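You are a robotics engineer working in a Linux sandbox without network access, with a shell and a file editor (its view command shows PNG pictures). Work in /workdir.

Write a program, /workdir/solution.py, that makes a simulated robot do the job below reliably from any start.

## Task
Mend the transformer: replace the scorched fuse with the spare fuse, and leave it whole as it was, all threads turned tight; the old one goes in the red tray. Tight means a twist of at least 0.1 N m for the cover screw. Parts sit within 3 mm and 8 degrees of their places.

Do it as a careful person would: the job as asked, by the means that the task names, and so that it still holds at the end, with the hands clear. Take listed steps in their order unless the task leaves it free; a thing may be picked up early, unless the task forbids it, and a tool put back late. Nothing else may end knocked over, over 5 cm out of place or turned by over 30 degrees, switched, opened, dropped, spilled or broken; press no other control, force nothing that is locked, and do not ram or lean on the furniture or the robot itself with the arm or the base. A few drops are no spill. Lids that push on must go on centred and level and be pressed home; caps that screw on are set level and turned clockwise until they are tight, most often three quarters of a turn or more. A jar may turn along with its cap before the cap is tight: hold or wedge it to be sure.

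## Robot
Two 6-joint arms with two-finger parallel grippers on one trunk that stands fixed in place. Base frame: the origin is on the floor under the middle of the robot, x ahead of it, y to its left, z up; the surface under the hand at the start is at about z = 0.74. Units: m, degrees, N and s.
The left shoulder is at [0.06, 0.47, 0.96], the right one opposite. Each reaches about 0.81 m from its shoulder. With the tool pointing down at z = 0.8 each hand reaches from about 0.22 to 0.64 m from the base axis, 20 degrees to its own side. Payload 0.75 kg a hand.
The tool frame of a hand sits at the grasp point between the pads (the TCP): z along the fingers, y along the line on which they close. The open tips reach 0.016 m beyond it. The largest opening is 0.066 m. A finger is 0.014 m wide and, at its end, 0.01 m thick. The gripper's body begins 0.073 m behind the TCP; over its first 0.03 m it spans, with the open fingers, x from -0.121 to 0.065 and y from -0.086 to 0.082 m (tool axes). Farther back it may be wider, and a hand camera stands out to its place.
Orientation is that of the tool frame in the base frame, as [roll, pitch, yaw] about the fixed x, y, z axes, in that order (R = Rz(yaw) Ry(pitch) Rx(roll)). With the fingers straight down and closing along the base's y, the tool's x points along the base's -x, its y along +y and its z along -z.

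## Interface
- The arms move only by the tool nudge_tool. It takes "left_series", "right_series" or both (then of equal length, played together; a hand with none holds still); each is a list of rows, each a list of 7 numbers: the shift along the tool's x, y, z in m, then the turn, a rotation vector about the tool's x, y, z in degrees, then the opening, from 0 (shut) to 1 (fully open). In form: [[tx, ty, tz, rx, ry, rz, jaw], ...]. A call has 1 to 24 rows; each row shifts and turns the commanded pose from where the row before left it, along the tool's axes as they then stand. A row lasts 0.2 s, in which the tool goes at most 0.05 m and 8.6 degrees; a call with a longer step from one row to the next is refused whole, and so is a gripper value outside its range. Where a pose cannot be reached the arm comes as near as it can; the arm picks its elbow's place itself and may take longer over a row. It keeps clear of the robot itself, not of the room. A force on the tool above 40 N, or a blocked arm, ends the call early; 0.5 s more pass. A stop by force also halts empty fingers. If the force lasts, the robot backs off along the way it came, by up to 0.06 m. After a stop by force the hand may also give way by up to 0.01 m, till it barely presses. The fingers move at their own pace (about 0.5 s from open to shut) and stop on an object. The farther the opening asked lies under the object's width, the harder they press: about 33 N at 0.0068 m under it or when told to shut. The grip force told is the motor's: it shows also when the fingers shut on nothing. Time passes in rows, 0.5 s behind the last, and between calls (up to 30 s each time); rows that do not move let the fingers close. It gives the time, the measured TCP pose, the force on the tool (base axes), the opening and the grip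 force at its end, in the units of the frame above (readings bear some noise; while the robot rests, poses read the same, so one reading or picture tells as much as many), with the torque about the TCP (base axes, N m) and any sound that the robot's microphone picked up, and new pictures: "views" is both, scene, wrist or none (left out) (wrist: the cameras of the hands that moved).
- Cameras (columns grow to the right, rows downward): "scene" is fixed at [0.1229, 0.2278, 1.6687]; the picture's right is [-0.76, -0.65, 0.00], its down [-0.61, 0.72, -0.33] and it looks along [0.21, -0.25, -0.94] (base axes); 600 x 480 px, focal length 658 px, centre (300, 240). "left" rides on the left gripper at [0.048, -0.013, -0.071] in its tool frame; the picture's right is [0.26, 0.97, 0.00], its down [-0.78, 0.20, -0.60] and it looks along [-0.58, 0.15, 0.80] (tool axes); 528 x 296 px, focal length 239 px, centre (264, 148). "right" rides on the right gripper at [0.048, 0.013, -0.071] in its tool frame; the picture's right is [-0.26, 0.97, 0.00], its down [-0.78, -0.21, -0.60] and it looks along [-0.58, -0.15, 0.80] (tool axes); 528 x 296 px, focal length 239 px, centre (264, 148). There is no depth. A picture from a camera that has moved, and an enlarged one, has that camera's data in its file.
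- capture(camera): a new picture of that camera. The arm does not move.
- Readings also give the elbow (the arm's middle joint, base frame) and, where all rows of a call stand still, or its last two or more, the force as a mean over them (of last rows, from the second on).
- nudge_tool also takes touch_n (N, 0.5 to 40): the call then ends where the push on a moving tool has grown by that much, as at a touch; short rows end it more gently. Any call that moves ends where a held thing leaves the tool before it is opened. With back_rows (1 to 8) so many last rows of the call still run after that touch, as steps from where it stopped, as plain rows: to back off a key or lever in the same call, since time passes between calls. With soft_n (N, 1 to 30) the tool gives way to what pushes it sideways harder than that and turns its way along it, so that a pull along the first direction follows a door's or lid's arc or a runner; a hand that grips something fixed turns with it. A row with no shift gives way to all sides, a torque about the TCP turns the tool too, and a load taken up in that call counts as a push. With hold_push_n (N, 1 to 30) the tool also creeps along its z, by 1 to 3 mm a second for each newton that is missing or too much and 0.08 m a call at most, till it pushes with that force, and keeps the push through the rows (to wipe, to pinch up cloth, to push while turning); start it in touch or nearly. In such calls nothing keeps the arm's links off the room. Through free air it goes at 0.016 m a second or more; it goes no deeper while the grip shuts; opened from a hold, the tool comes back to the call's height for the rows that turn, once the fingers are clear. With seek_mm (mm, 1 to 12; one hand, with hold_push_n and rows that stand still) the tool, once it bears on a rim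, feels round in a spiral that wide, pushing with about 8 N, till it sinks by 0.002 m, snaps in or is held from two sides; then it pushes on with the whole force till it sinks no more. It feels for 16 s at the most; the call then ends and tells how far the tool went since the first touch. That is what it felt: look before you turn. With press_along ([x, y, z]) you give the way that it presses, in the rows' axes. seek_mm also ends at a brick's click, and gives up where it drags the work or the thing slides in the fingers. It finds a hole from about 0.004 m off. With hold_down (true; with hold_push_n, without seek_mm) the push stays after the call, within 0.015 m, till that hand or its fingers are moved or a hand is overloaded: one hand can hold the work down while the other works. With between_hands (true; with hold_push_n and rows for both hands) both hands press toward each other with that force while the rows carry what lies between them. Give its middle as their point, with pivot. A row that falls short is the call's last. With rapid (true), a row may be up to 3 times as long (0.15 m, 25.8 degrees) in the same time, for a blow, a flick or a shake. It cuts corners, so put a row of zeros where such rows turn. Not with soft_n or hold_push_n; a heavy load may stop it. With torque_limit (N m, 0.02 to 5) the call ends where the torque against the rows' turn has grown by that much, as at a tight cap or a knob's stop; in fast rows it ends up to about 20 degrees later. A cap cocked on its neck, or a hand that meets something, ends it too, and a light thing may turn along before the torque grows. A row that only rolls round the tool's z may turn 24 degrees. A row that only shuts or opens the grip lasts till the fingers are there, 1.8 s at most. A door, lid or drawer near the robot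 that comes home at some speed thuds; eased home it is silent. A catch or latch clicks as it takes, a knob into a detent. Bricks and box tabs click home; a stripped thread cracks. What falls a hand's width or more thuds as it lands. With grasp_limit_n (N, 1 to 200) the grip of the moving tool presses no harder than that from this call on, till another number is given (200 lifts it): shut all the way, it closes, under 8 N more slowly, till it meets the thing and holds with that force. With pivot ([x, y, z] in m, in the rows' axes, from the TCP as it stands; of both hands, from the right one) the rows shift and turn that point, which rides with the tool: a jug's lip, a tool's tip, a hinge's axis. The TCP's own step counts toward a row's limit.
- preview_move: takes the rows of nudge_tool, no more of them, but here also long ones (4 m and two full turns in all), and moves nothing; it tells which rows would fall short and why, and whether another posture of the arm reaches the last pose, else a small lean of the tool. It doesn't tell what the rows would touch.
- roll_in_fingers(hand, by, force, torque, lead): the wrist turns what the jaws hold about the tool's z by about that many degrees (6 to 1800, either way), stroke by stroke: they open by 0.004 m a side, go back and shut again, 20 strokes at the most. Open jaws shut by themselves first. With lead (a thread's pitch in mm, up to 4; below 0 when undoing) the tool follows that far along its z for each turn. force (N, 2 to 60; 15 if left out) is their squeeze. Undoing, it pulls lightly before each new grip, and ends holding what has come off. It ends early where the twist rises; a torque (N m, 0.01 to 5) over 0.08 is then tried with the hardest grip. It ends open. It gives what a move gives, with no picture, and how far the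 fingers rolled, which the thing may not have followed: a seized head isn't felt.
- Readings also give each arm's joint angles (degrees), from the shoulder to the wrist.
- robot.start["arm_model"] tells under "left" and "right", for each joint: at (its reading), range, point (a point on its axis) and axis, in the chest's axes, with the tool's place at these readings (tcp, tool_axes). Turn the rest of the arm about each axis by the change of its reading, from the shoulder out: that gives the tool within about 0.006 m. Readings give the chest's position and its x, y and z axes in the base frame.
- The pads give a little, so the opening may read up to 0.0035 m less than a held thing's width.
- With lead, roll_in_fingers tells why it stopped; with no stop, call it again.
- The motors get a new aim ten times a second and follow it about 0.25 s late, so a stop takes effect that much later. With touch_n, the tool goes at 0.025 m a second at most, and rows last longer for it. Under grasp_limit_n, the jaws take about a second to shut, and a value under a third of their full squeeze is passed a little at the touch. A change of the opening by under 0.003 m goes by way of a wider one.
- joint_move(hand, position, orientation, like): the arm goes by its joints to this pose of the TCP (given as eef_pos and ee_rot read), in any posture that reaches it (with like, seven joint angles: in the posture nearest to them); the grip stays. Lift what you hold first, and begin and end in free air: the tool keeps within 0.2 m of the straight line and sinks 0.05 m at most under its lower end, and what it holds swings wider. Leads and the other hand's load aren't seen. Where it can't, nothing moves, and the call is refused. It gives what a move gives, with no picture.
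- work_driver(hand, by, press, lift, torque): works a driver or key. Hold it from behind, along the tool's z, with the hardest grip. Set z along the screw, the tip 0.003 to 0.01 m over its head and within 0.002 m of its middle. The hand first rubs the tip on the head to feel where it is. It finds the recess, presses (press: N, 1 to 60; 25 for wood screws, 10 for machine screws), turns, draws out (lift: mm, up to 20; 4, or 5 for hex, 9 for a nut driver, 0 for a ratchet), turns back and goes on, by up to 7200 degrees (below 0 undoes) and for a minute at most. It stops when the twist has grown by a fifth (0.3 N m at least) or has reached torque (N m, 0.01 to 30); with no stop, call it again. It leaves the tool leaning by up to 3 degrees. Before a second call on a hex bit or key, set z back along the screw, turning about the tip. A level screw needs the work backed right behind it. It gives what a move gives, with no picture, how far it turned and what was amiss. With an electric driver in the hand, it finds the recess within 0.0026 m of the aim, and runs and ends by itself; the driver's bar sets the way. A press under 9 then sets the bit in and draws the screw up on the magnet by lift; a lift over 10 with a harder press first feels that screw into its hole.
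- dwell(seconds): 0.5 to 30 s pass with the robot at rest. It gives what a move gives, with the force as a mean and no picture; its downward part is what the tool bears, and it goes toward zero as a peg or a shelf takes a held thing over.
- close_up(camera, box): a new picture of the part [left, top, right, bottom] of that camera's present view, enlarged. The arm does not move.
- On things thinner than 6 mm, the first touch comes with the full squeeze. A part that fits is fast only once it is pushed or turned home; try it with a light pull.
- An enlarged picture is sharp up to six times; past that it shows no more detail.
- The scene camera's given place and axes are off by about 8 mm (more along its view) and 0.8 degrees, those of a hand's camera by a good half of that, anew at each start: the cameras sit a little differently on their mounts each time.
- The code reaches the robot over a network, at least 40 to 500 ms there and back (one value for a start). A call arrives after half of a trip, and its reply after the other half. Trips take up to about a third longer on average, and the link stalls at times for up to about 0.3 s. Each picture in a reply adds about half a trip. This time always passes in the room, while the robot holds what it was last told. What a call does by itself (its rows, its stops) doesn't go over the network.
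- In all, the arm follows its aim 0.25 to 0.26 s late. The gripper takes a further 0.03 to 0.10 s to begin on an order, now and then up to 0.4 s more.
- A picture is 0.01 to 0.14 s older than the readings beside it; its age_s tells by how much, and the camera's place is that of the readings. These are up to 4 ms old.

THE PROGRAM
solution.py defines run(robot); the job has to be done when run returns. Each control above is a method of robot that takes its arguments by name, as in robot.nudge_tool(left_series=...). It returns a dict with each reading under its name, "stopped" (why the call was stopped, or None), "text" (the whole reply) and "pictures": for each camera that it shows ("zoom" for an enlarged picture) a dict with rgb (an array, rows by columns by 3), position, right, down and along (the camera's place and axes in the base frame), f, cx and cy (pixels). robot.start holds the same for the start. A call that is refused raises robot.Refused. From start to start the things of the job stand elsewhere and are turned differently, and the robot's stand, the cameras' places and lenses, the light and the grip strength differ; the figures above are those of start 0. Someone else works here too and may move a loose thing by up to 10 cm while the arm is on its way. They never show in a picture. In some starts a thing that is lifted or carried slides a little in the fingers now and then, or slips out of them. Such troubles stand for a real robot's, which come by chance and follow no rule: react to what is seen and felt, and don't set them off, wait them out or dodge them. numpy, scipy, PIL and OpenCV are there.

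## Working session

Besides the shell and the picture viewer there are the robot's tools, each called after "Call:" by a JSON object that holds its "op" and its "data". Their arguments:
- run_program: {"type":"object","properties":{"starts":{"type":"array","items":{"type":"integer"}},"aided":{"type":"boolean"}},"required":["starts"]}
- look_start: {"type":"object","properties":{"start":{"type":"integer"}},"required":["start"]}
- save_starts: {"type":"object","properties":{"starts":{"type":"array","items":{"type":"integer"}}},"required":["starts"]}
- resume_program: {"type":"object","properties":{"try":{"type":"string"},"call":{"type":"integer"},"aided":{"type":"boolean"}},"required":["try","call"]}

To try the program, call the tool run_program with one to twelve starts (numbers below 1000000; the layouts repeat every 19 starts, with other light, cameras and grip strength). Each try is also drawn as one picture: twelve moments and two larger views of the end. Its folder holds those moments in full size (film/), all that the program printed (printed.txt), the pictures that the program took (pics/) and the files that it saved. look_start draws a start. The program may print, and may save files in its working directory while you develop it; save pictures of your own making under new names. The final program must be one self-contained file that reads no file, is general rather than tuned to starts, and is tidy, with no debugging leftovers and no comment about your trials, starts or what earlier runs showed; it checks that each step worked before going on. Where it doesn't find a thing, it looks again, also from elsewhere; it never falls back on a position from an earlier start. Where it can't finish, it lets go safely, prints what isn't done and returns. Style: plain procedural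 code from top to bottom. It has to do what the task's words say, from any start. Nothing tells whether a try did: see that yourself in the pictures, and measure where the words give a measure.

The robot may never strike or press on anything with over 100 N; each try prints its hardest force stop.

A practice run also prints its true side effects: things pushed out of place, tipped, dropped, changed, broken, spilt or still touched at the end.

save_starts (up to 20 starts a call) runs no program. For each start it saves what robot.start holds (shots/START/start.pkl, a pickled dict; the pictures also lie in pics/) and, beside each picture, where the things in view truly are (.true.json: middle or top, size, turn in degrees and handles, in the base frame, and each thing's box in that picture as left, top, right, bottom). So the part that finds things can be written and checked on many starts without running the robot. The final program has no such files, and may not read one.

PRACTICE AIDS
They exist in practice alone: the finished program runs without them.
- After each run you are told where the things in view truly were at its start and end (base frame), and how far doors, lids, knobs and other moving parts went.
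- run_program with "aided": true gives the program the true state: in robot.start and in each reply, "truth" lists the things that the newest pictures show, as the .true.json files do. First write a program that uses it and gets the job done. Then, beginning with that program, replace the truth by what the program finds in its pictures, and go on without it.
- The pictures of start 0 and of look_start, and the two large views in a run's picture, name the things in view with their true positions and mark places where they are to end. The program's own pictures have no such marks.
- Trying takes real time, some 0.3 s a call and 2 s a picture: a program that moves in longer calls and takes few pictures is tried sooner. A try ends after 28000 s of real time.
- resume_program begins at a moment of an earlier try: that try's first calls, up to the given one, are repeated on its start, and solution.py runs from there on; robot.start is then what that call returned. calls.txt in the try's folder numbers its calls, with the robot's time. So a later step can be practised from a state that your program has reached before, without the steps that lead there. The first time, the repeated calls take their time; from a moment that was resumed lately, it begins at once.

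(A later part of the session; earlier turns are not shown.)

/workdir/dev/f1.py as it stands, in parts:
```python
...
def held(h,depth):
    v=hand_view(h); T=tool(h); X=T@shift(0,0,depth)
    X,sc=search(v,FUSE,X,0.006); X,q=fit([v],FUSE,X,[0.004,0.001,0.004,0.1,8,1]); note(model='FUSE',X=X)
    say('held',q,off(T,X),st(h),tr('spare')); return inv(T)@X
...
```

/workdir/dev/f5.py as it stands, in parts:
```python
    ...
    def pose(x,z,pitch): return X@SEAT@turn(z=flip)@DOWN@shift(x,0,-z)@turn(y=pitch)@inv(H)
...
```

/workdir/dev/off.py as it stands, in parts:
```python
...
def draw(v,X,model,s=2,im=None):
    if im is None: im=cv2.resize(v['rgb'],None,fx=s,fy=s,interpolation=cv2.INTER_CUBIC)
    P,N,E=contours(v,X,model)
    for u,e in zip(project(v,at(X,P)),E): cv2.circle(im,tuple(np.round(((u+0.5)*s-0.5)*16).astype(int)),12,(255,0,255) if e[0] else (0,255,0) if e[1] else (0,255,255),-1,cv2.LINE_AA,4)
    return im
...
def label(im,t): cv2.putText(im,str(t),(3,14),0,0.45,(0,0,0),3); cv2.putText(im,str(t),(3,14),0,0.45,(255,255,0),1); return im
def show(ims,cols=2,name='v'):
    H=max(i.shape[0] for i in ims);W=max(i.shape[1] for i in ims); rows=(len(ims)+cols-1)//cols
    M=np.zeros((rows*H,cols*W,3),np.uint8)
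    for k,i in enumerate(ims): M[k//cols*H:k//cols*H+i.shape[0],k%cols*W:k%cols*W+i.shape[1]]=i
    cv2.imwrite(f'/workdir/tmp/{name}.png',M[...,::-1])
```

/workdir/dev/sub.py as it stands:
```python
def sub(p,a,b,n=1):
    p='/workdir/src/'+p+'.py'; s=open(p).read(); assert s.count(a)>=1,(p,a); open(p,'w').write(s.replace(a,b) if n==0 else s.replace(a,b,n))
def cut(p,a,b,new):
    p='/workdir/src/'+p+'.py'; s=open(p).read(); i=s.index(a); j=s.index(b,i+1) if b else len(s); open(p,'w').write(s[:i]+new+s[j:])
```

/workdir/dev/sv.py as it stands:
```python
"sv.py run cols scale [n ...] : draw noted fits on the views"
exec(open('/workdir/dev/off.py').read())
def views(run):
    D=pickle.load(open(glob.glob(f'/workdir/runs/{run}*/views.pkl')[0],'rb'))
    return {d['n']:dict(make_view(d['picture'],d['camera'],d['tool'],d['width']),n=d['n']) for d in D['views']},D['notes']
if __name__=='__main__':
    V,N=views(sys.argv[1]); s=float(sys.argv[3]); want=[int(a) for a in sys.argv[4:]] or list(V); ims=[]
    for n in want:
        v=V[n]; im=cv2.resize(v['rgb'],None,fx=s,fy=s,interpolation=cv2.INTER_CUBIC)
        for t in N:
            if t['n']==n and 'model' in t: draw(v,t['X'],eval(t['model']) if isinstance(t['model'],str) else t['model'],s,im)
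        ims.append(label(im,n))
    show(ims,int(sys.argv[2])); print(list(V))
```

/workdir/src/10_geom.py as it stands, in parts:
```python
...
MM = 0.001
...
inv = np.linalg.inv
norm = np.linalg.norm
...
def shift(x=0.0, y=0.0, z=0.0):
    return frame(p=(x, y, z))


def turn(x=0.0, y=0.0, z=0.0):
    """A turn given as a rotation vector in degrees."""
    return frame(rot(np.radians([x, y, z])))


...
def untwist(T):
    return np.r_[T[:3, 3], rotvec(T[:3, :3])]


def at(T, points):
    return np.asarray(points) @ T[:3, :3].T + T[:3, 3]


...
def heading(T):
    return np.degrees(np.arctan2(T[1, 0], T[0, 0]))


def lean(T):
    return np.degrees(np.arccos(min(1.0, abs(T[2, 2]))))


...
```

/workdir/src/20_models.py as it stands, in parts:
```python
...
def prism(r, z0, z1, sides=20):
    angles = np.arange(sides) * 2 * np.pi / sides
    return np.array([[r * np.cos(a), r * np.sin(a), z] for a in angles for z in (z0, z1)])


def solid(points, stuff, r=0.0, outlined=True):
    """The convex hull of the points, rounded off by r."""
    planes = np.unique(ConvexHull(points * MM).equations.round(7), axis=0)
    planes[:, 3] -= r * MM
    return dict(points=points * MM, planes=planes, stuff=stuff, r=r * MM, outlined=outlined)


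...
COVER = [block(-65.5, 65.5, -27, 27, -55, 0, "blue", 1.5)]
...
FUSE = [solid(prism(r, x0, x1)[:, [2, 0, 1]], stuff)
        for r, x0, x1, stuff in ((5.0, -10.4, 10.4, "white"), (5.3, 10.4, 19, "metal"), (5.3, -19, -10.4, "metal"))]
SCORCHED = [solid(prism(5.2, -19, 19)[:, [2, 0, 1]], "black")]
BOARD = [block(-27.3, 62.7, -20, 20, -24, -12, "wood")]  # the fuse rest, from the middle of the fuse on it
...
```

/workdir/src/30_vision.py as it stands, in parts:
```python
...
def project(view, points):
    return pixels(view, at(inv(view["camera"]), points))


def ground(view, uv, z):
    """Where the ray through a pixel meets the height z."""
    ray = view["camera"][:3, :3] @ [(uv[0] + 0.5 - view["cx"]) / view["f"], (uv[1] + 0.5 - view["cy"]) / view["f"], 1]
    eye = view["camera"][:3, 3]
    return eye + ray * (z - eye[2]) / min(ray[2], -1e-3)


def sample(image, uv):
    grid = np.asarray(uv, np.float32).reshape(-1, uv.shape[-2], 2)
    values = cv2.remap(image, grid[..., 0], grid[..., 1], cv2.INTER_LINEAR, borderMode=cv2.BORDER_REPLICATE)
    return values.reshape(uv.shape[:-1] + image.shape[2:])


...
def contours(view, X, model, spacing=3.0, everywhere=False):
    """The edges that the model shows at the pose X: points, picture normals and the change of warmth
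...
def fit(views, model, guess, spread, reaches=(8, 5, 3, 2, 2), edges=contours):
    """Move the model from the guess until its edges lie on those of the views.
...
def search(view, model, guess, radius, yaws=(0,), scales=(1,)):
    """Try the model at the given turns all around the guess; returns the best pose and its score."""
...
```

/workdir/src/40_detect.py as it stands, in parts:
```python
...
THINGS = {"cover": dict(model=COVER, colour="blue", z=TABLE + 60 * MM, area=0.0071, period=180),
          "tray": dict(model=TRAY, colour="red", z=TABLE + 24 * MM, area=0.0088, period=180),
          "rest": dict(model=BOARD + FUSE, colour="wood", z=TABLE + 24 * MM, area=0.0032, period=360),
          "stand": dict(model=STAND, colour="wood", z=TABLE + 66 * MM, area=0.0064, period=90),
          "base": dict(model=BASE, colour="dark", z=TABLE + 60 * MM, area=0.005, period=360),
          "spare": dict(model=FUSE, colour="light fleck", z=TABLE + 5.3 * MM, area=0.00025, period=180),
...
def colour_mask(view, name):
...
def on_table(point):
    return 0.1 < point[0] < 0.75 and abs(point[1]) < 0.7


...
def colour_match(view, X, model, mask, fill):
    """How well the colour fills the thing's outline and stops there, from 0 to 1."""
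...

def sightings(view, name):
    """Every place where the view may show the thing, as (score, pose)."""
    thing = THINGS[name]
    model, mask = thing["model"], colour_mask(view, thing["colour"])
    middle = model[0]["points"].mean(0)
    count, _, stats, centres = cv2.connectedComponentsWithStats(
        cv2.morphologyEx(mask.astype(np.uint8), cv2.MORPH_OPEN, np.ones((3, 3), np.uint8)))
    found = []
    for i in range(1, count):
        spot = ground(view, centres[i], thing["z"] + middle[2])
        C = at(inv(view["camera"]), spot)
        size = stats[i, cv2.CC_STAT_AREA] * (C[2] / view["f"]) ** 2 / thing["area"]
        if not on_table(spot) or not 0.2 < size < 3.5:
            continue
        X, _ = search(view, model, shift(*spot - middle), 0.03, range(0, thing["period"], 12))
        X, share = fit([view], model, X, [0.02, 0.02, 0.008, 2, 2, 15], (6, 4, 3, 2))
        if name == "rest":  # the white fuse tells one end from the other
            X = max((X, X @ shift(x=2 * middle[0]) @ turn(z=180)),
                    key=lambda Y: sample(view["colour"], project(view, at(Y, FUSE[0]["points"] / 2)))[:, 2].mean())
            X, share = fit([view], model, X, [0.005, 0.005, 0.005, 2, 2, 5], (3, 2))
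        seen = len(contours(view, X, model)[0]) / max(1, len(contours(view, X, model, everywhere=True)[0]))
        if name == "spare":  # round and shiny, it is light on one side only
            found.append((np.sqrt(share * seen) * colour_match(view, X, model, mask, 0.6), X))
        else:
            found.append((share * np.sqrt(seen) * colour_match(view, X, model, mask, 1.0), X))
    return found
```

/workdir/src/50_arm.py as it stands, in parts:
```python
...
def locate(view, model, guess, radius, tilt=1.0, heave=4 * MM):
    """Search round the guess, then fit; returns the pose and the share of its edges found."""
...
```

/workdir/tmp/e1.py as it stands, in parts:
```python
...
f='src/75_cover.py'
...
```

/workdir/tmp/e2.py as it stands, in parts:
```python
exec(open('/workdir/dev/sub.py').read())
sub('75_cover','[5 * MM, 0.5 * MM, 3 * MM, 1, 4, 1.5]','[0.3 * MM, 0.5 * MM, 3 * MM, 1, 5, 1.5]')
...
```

View /workdir/tmp/v.png

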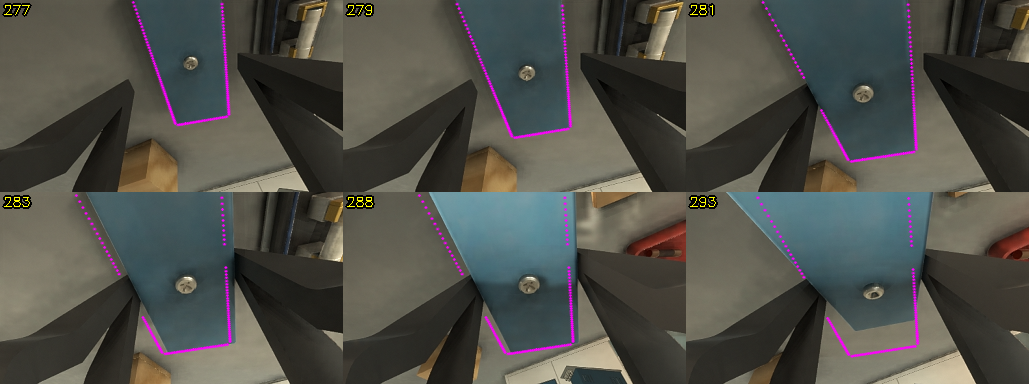

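```bash
cd /workdir && cat > tmp/t9.py <<'EOF'
exec(open('/workdir/dev/sv.py').read().split("if __name__")[0])
ims=[]
for run,ns in (('038_start43',(415,460,496,506,553)),('038_start38',(220,)),('038_start45',(252,300))):
    V,N=views(run)
    for n in ns:
        v=V[n]; im=v['rgb'].copy(); held=[t for t in N if t['n']==n and 'held' in t][0]['held']
        draw(v,v['tool']@held,FUSE,1,im)
        ims.append(label(im[:,124:404].copy(),n))
show(ims,4)
EOF
python3 tmp/t9.py; cp tmp/v.png tmp/v1.png;  python3 dev/sv.py 038_start43 2 0.7 17 31 >/dev/null
```

```text
(no output)
```

View /workdir/tmp/v1.png

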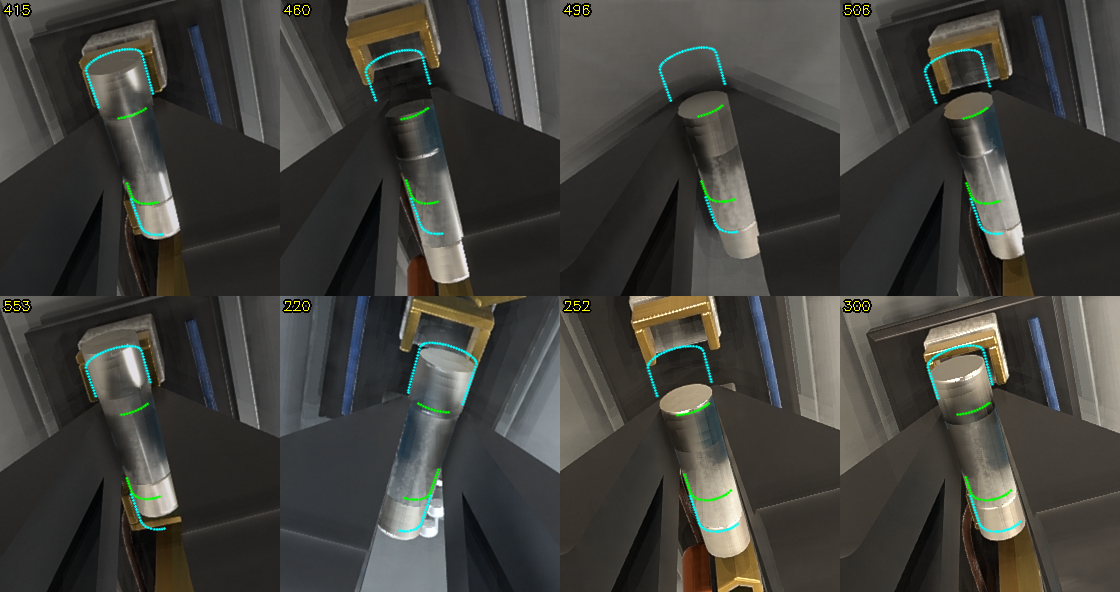

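View /workdir/tmp/v.png

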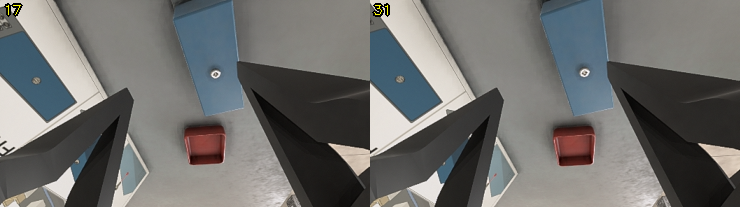

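```bash
cd /workdir && cat > tmp/t10.py <<'EOF'
exec(open('/workdir/dev/sv.py').read().split("if __name__")[0])
V,N=views('038_start43'); v=V[17]
m=colour_mask(v,'blue'); n,_,st_,ce=cv2.connectedComponentsWithStats(cv2.morphologyEx(m.astype(np.uint8),cv2.MORPH_OPEN,np.ones((3,3),np.uint8)))
print(st_[st_[:,4]>200],[(round(s,2),X[:3,3],heading(X)) for s,X in sightings(v,'cover')], v['colour'][60,300])
ims=[]
for run,ns in (('038_start43',(496,553)),('038_start45',(242,290))):
    V,N=views(run)
    for n in ns:
        L=[t for t in N if 'X' in t and n-30<t['n']<n and len(t['model'])==3 and t['model'][0]['stuff']=='white'][-4:] if n!=553 else [t for t in N if 'X' in t and 520<t['n']<541 and len(t['model'])==3][-4:]
        for t in L:
            v=V[t['n']]; u=project(v,t['X'][:3,3]); r=int(0.04*v['f']/at(inv(v['camera']),t['X'][:3,3])[2]); s=110/r
            im=cv2.resize(v['rgb'],None,fx=s,fy=s,interpolation=cv2.INTER_CUBIC)
            for e in (-19,19):
                for p in project(v,at(t['X'],prism(5.3,e,e,14)[:,[2,0,1]]*MM)): cv2.circle(im,(int((p[0]+.5)*s),int((p[1]+.5)*s)),1,(255,0,0),-1)
            ims.append(label(cv2.getRectSubPix(im,(170,220),(float(u[0]*s),float(u[1]*s))),t['n']))
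show(ims,8)
EOF
python3 tmp/t10.py
```

```text
[[     0      0    528    296 137011]
 [   247      0    100    165  11580]
 [     0     45    106    127   6989]
 [   101    196     42     62    708]] [(np.float64(0.18), array([ 0.53, -0.1 ,  0.8 ]), np.float64(102.48931706446184))] [0.66 0.85 1.01]
```

View /workdir/tmp/v.png

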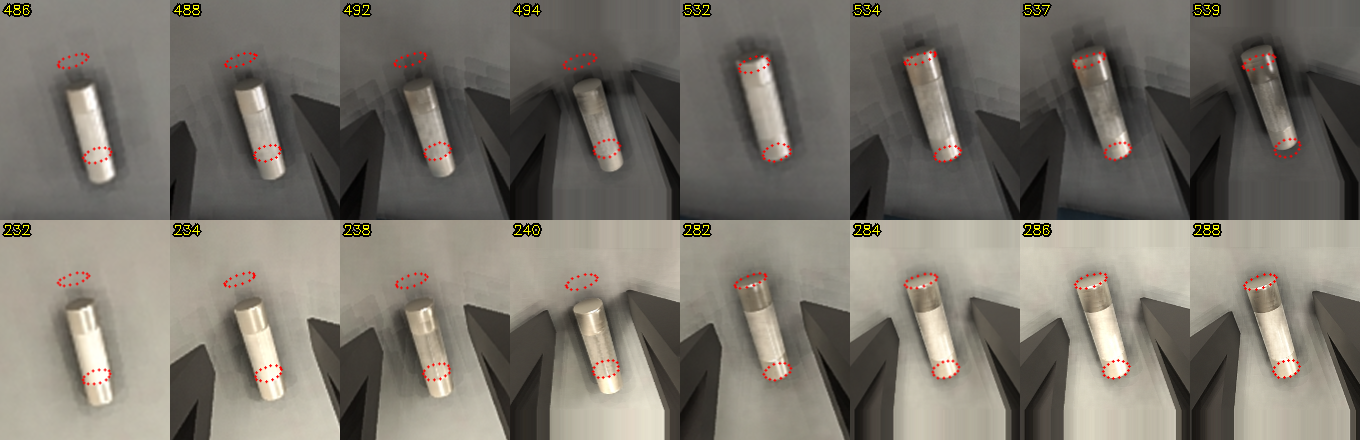

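```bash
cd /workdir && cat > tmp/t11.py <<'EOF'
exec(open('/workdir/dev/sv.py').read().split("if __name__")[0])
V,N=views('038_start43'); v=V[17]
m=colour_mask(v,'blue'); (s,X),=sightings(v,'cover')
print(fit([v],COVER,X,[0.02,0.02,0.008,2,2,15],(6,4,3,2))[1],colour_match(v,X,COVER,m,1.0),X[:3,3],lean(X))
im=v['rgb'].copy(); im[m]=im[m]//2; draw(v,X,COVER,1,im); show([im],1)
EOF
python3 tmp/t11.py
```

```text
0.4918032786885246 0.37994186509670763 [ 0.53 -0.1   0.8 ] 1.1411900935012227
```

View /workdir/tmp/v.png

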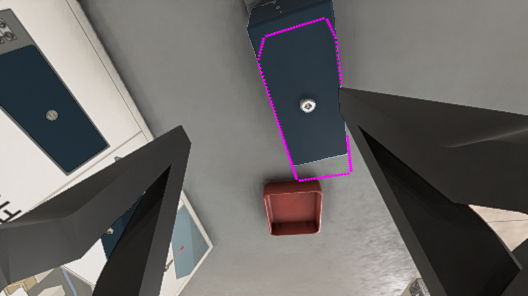

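```bash
cd /workdir && cat > tmp/e3.py <<'EOF'
exec(open('/workdir/dev/sub.py').read())
cut('40_detect','def sightings(',None,'''def likeness(view, name, guess, mask):
    """Fit the thing from the guess; returns how well it then matches the view, and its pose."""
    model = THINGS[name]["model"]
    X, share = fit([view], model, guess, [0.02, 0.02, 0.008, 2, 2, 15], (6, 4, 3, 2))
    if name == "rest":  # the white fuse tells one end from the other
        X = max((X, X @ shift(x=2 * model[0]["points"][:, 0].mean()) @ turn(z=180)),
                key=lambda Y: sample(view["colour"], project(view, at(Y, FUSE[0]["points"] / 2)))[:, 2].mean())
        X, share = fit([view], model, X, [0.005, 0.005, 0.005, 2, 2, 5], (3, 2))
    seen = len(contours(view, X, model)[0]) / max(1, len(contours(view, X, model, everywhere=True)[0]))
    if name == "spare":  # round and shiny, it is light on one side only
        return np.sqrt(share * seen) * colour_match(view, X, model, mask, 0.6), X
    if name == "base":  # of many colours, it is known by its edges alone
        return share * np.sqrt(seen), X
    return share * np.sqrt(seen) * colour_match(view, X, model, mask, 1.0), X


def sightings(view, name):
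    """Every place where the view may show the thing, as (score, pose)."""
    thing = THINGS[name]
    model, mask = thing["model"], colour_mask(view, thing["colour"])
    middle, length = model[0]["points"].mean(0), np.ptp(model[0]["points"][:, 0])
    count, _, stats, centres = cv2.connectedComponentsWithStats(
        cv2.morphologyEx(mask.astype(np.uint8), cv2.MORPH_OPEN, np.ones((3, 3), np.uint8)))
    found = []
    for i in range(1, count):
        spot = ground(view, centres[i], thing["z"] + middle[2])
        C = at(inv(view["camera"]), spot)
        size = stats[i, cv2.CC_STAT_AREA] * (C[2] / view["f"]) ** 2 / thing["area"]
        if on_table(spot) and 0.2 < size < 3.5:
            X, _ = search(view, model, shift(*spot - middle), 0.03, range(0, thing["period"], 12))
            found.append(max((likeness(view, name, X @ shift(x=slide * length), mask) for slide in (0, -0.15, 0.15)),
                             key=lambda sighting: sighting[0]))
    return found
''')
sub('20_models','SCORCHED = [','PLAIN_FUSE = [solid(prism(5.2, -19, 19)[:, [2, 0, 1]], "white")]  # its caps may look as light as its body\nSCORCHED = [')
EOF
python3 tmp/e3.py; cat dev/off.py | head -20; cat > tmp/t12.py <<'EOF'
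exec(open('/workdir/dev/sv.py').read().split("if __name__")[0])
V,N=views('038_start43'); print([(round(s,2),X[:3,3]) for s,X in sightings(V[17],'cover')])
ANY=[dict(PLAIN_FUSE[0],stuff='metal')]
ims=[]; 
for run in ('038_start43','038_start45','038_start38','038_start44','036_start4'):
    try: V,N=views(run)
    except Exception: continue
    L=[t for t in N if 'X' in t and len(t['model'])==3 and t['model'][0]['stuff']=='white' and t['X'][2,3]<.757 and t['n'] in V and V[t['n']]['tool'] is not None]
    for t in L:
        v=V[t['n']]; d=(v['tool'][2,3]-t['X'][2,3])*1e3
        if d>70: continue
        out=[]
        for M in (PLAIN_FUSE,ANY):
            X,s=locate(v,M,t['X'],0.015,0.5); out.append((X,s))
        print(run[-2:],t['n'],int(d),*[f"{(inv(t['X'])@X)[0,3]*1e3:.1f}/{s:.2f}" for X,s in out],end=' | ')
    print()
EOF
python3 tmp/t12.py
```

```text
import sys,glob,os,pickle,time
for f in sorted(glob.glob('/workdir/src/[1-8]*.py')): exec(compile(open(f).read(),f,'exec'))
np.set_printoptions(precision=2,suppress=True,linewidth=200)
K=np.array([1e3,1e3,1e3,57.3,57.3,57.3])
def tool_of(st,h): return frame(Rotation.from_euler('xyz',st[h+'_ee_rot'],degrees=True).as_matrix(),st[h+'_eef_pos'])
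def scene_cam(p): return frame(Rotation.from_matrix(np.c_[p['right'],p['down'],p['along']]).as_matrix(),p['position'])
def survey_data(run):
    D=pickle.load(open(f'/workdir/runs/{run}/log.pkl','rb')); T=pickle.load(open(f'/workdir/runs/{run}/truth.pkl','rb')); st=D['start']
    cam={h:calibrate([st['pictures'][h]]+[l['reply']['pictures'][h] for l in D['log'][:4] if h in l['reply'].get('pictures',{})],h,st[h+'_gripper_width'])[0] for h in HANDS}
    V=[]
    for i,l in enumerate([dict(reply=st,state=st,tag='start')]+D['log']):
        for k,p in l['reply'].get('pictures',{}).items():
            if k=='scene': v=make_view(p,scene_cam(p))
            else:
                h=l['tag'] if k=='zoom' else k; t=tool_of(l['state'],h); v=make_view(p,t@cam[h],t,l['state'][h+'_gripper_width'])
            v['tag']=l['tag']; v['kind']=k; v['i']=i; V.append(v)
    return T,V
RUNS=sorted([os.path.basename(r) for r in glob.glob('/workdir/runs/01[567]_*')],key=lambda r:int(r.split('start')[1]))
def draw(v,X,model,s=2,im=None):
    if im is None: im=cv2.resize(v['rgb'],None,fx=s,fy=s,interpolation=cv2.INTER_CUBIC)
[(np.float64(0.81), array([ 0.53, -0.12,  0.8 ]))]Traceback (most recent call last):
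  File "/workdir/tmp/t12.py", line 14, in <module>
    X,s=locate(v,M,t['X'],0.015,0.5); out.append((X,s))
        ~~~~~~^^^^^^^^^^^^^^^^^^^^^^
  File "/workdir/src/50_arm.py", line 181, in locate
    say("locate", share, off(guess, X)); note(model=model, X=X)  #D
    ^^^
NameError: name 'say' is not defined
```

```bash
cd /workdir && cat >> dev/off.py <<'EOF'
def say(*a): pass
def note(**k): pass
def off(A,B): return (untwist(inv(A)@B)*K).round(1)
EOF
python3 tmp/t12.py
```

```text
[(np.float64(0.81), array([ 0.53, -0.12,  0.8 ]))]
43 442 41 -11.3/0.78 -10.9/0.82 | 43 446 22 -11.3/0.89 -9.6/0.97 | 43 448 9 -10.1/1.00 -10.1/1.00 | 43 488 44 -11.2/0.78 -10.3/0.82 | 43 492 23 -11.5/0.80 -9.5/0.92 | 43 494 8 -9.9/1.00 -9.9/1.00 | 43 534 36 1.0/0.81 1.0/0.81 | 43 537 22 2.0/0.90 2.2/0.89 | 43 539 9 2.9/1.00 2.9/1.00 | 
45 221 54 -12.4/0.10 -12.4/0.14 | 45 234 43 10.7/0.67 10.7/0.67 | 45 238 24 12.8/0.59 8.6/0.81 | 45 240 10 10.5/0.88 9.3/0.99 | 45 278 55 -3.2/0.78 -3.2/0.78 | 45 282 21 -3.0/0.74 -3.0/0.77 | 45 284 10 -1.1/0.96 -1.1/0.95 | 45 286 10 -1.1/0.96 -0.2/1.00 | 45 288 10 -1.1/0.92 -1.1/0.93 | 
38 246 50 0.2/0.97 0.2/0.97 | 38 249 19 -0.7/0.88 -0.7/0.86 | 38 251 11 -0.0/0.99 -0.0/1.00 | 38 289 50 0.1/0.99 0.2/0.99 | 38 293 21 0.4/0.86 0.4/0.86 | 38 295 10 0.0/1.00 0.0/1.00 | 38 297 10 -0.0/1.00 -0.0/1.00 | 
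44 263 35 0.9/0.90 0.8/0.91 | 44 266 20 1.2/0.92 1.3/0.87 | 44 268 11 3.5/0.99 3.5/1.00 | 
```

```bash
cd /workdir && sed -i 's/^PLAIN_FUSE = .*/PLAIN_FUSE = [solid(prism(5.2, -19, 19)[:, [2, 0, 1]], "metal")]  # for when its caps look as light as its body/' src/20_models.py && cat > tmp/t13.py <<'EOF'
exec(open('/workdir/dev/sv.py').read().split("if __name__")[0])
ims=[]
for run in ('038_start43','038_start45','038_start38','038_start44','038_start39'):
    V,N=views(run)
    for t in [t for t in N if 'held' in t and 'peck' not in t]:
        v=V[t['n']]; held=t['held'].copy(); held[0,3]=0; G=v['tool']@held
        M=PLAIN_FUSE
        F=sorted((fit([v],M,v['tool']@shift(x=x*MM)@held,[3*MM,.4*MM,3*MM,.1,6,1],(5,3,2,2)) for x in range(-12,13,4)),key=lambda f:-f[1])
        X,s=F[0]; h=inv(v['tool'])@X; second=max([f[1] for f in F if norm(f[0][:3,3]-X[:3,3])>.003],default=0)
        print(run[-2:],t['n'],f"{s:.2f}/{second:.2f}",(h[:3,3]*1e3).round(1),(t['held'][[0,2],3]*1e3).round(1),'p%.1f'%np.degrees(np.arcsin(h[2,0]*np.sign(h[0,0]))),end=' | ' if len(ims)%2==0 else '\n')
        im=v['rgb'].copy(); p,_,_=contours(v,X,M)
        for u in project(v,at(X,p))[::2]: cv2.circle(im,tuple(int(round(a)) for a in u),1,(255,0,0),-1)
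        ims.append(label(cv2.resize(im[:,174:354],None,fx=.7,fy=.7),t['n']))
show(ims,11)
EOF
python3 tmp/t13.py
```

```text
43 343 0.62/0.62 [ 8.3 -0.2 13.4] [ 1.1 13.6] p-6.4 | 43 375 0.92/0.54 [ 1.8  0.1 15.4] [ 1.2 15.8] p-8.2
43 404 1.00/0.69 [ 0.7 -0.1 11.6] [ 0.4 12.8] p2.1 | 43 415 0.97/0.71 [ 0.6 -0.1 11.6] [ 0.4 12.8] p2.4
43 450 1.00/0.52 [-10.5   0.1  10.2] [-0.4  9.7] p0.3 | 43 460 0.88/0.77 [-10.5  -0.1   7.5] [-0.4  9.7] p9.8
43 496 1.00/0.61 [-8.7 -0.   9.4] [0.8 8.7] p-0.2 | 43 506 1.00/0.88 [-8.9  0.1 10.1] [0.8 8.7] p0.9
43 541 1.00/0.63 [ 3.5 -0.1 10.2] [0.4 9.3] p1.0 | 43 553 0.85/0.70 [4.2 0.1 9.4] [0.4 9.3] p1.6
45 174 0.76/0.63 [ 0.7 -0.4  9.4] [ 1.4 12.6] p0.2 | 45 202 1.00/0.53 [ 4.   0.  11.6] [ 2.9 12.3] p-20.4
45 242 1.00/0.61 [-8.3 -0.2 10.4] [-0.7 10.9] p-0.8 | 45 252 1.00/0.66 [-8.5 -0.1 10.6] [-0.7 10.9] p0.3
45 290 0.99/0.48 [-1.3 -0.2  9.9] [ 0.1 11. ] p1.1 | 45 300 0.81/0.72 [1.  0.1 8.2] [ 0.1 11. ] p5.8
38 170 0.57/0.57 [ 5.5  0.3 13.9] [ 0.3 14. ] p-0.5 | 38 208 1.00/0.69 [-1.1  0.1 14.6] [-0.7 16.5] p2.8
38 220 0.96/0.78 [-0.9 -0.  14.2] [-0.7 16.5] p1.8 | 38 253 1.00/0.54 [-0.8 -0.   9.3] [-0.4 11.2] p1.0
38 263 0.88/0.73 [-0.8 -0.   9.1] [-0.4 11.2] p0.8 | 38 299 1.00/0.57 [0.4 0.  9.2] [ 1.4 10.6] p0.5
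38 311 0.92/0.64 [0.1 0.1 9.6] [ 1.4 10.6] p1.0 | 44 206 0.68/0.66 [12.1  0.6  8. ] [ 0.9 12.4] p0.9
44 246 0.92/0.68 [-0.6 -0.1  6. ] [0.3 9.9] p-7.8 | 44 270 1.00/0.74 [ 3.3 -0.1 10.1] [-0.9 11.6] p1.2
44 279 0.84/0.77 [5.7 0.2 8.4] [-0.9 11.6] p6.3 | 39 178 0.68/0.52 [1.2 0.  7.8] [-0.4 11.8] p-5.7
39 207 0.91/0.37 [ 1.6 -0.2  6.4] [1.2 8.4] p-20.1 | 39 237 1.00/0.58 [-0.4 -0.1 11.5] [ 0.1 11.3] p0.5
39 249 0.85/0.64 [ 0.6  0.1 10. ] [ 0.1 11.3] p0.9 | 
```

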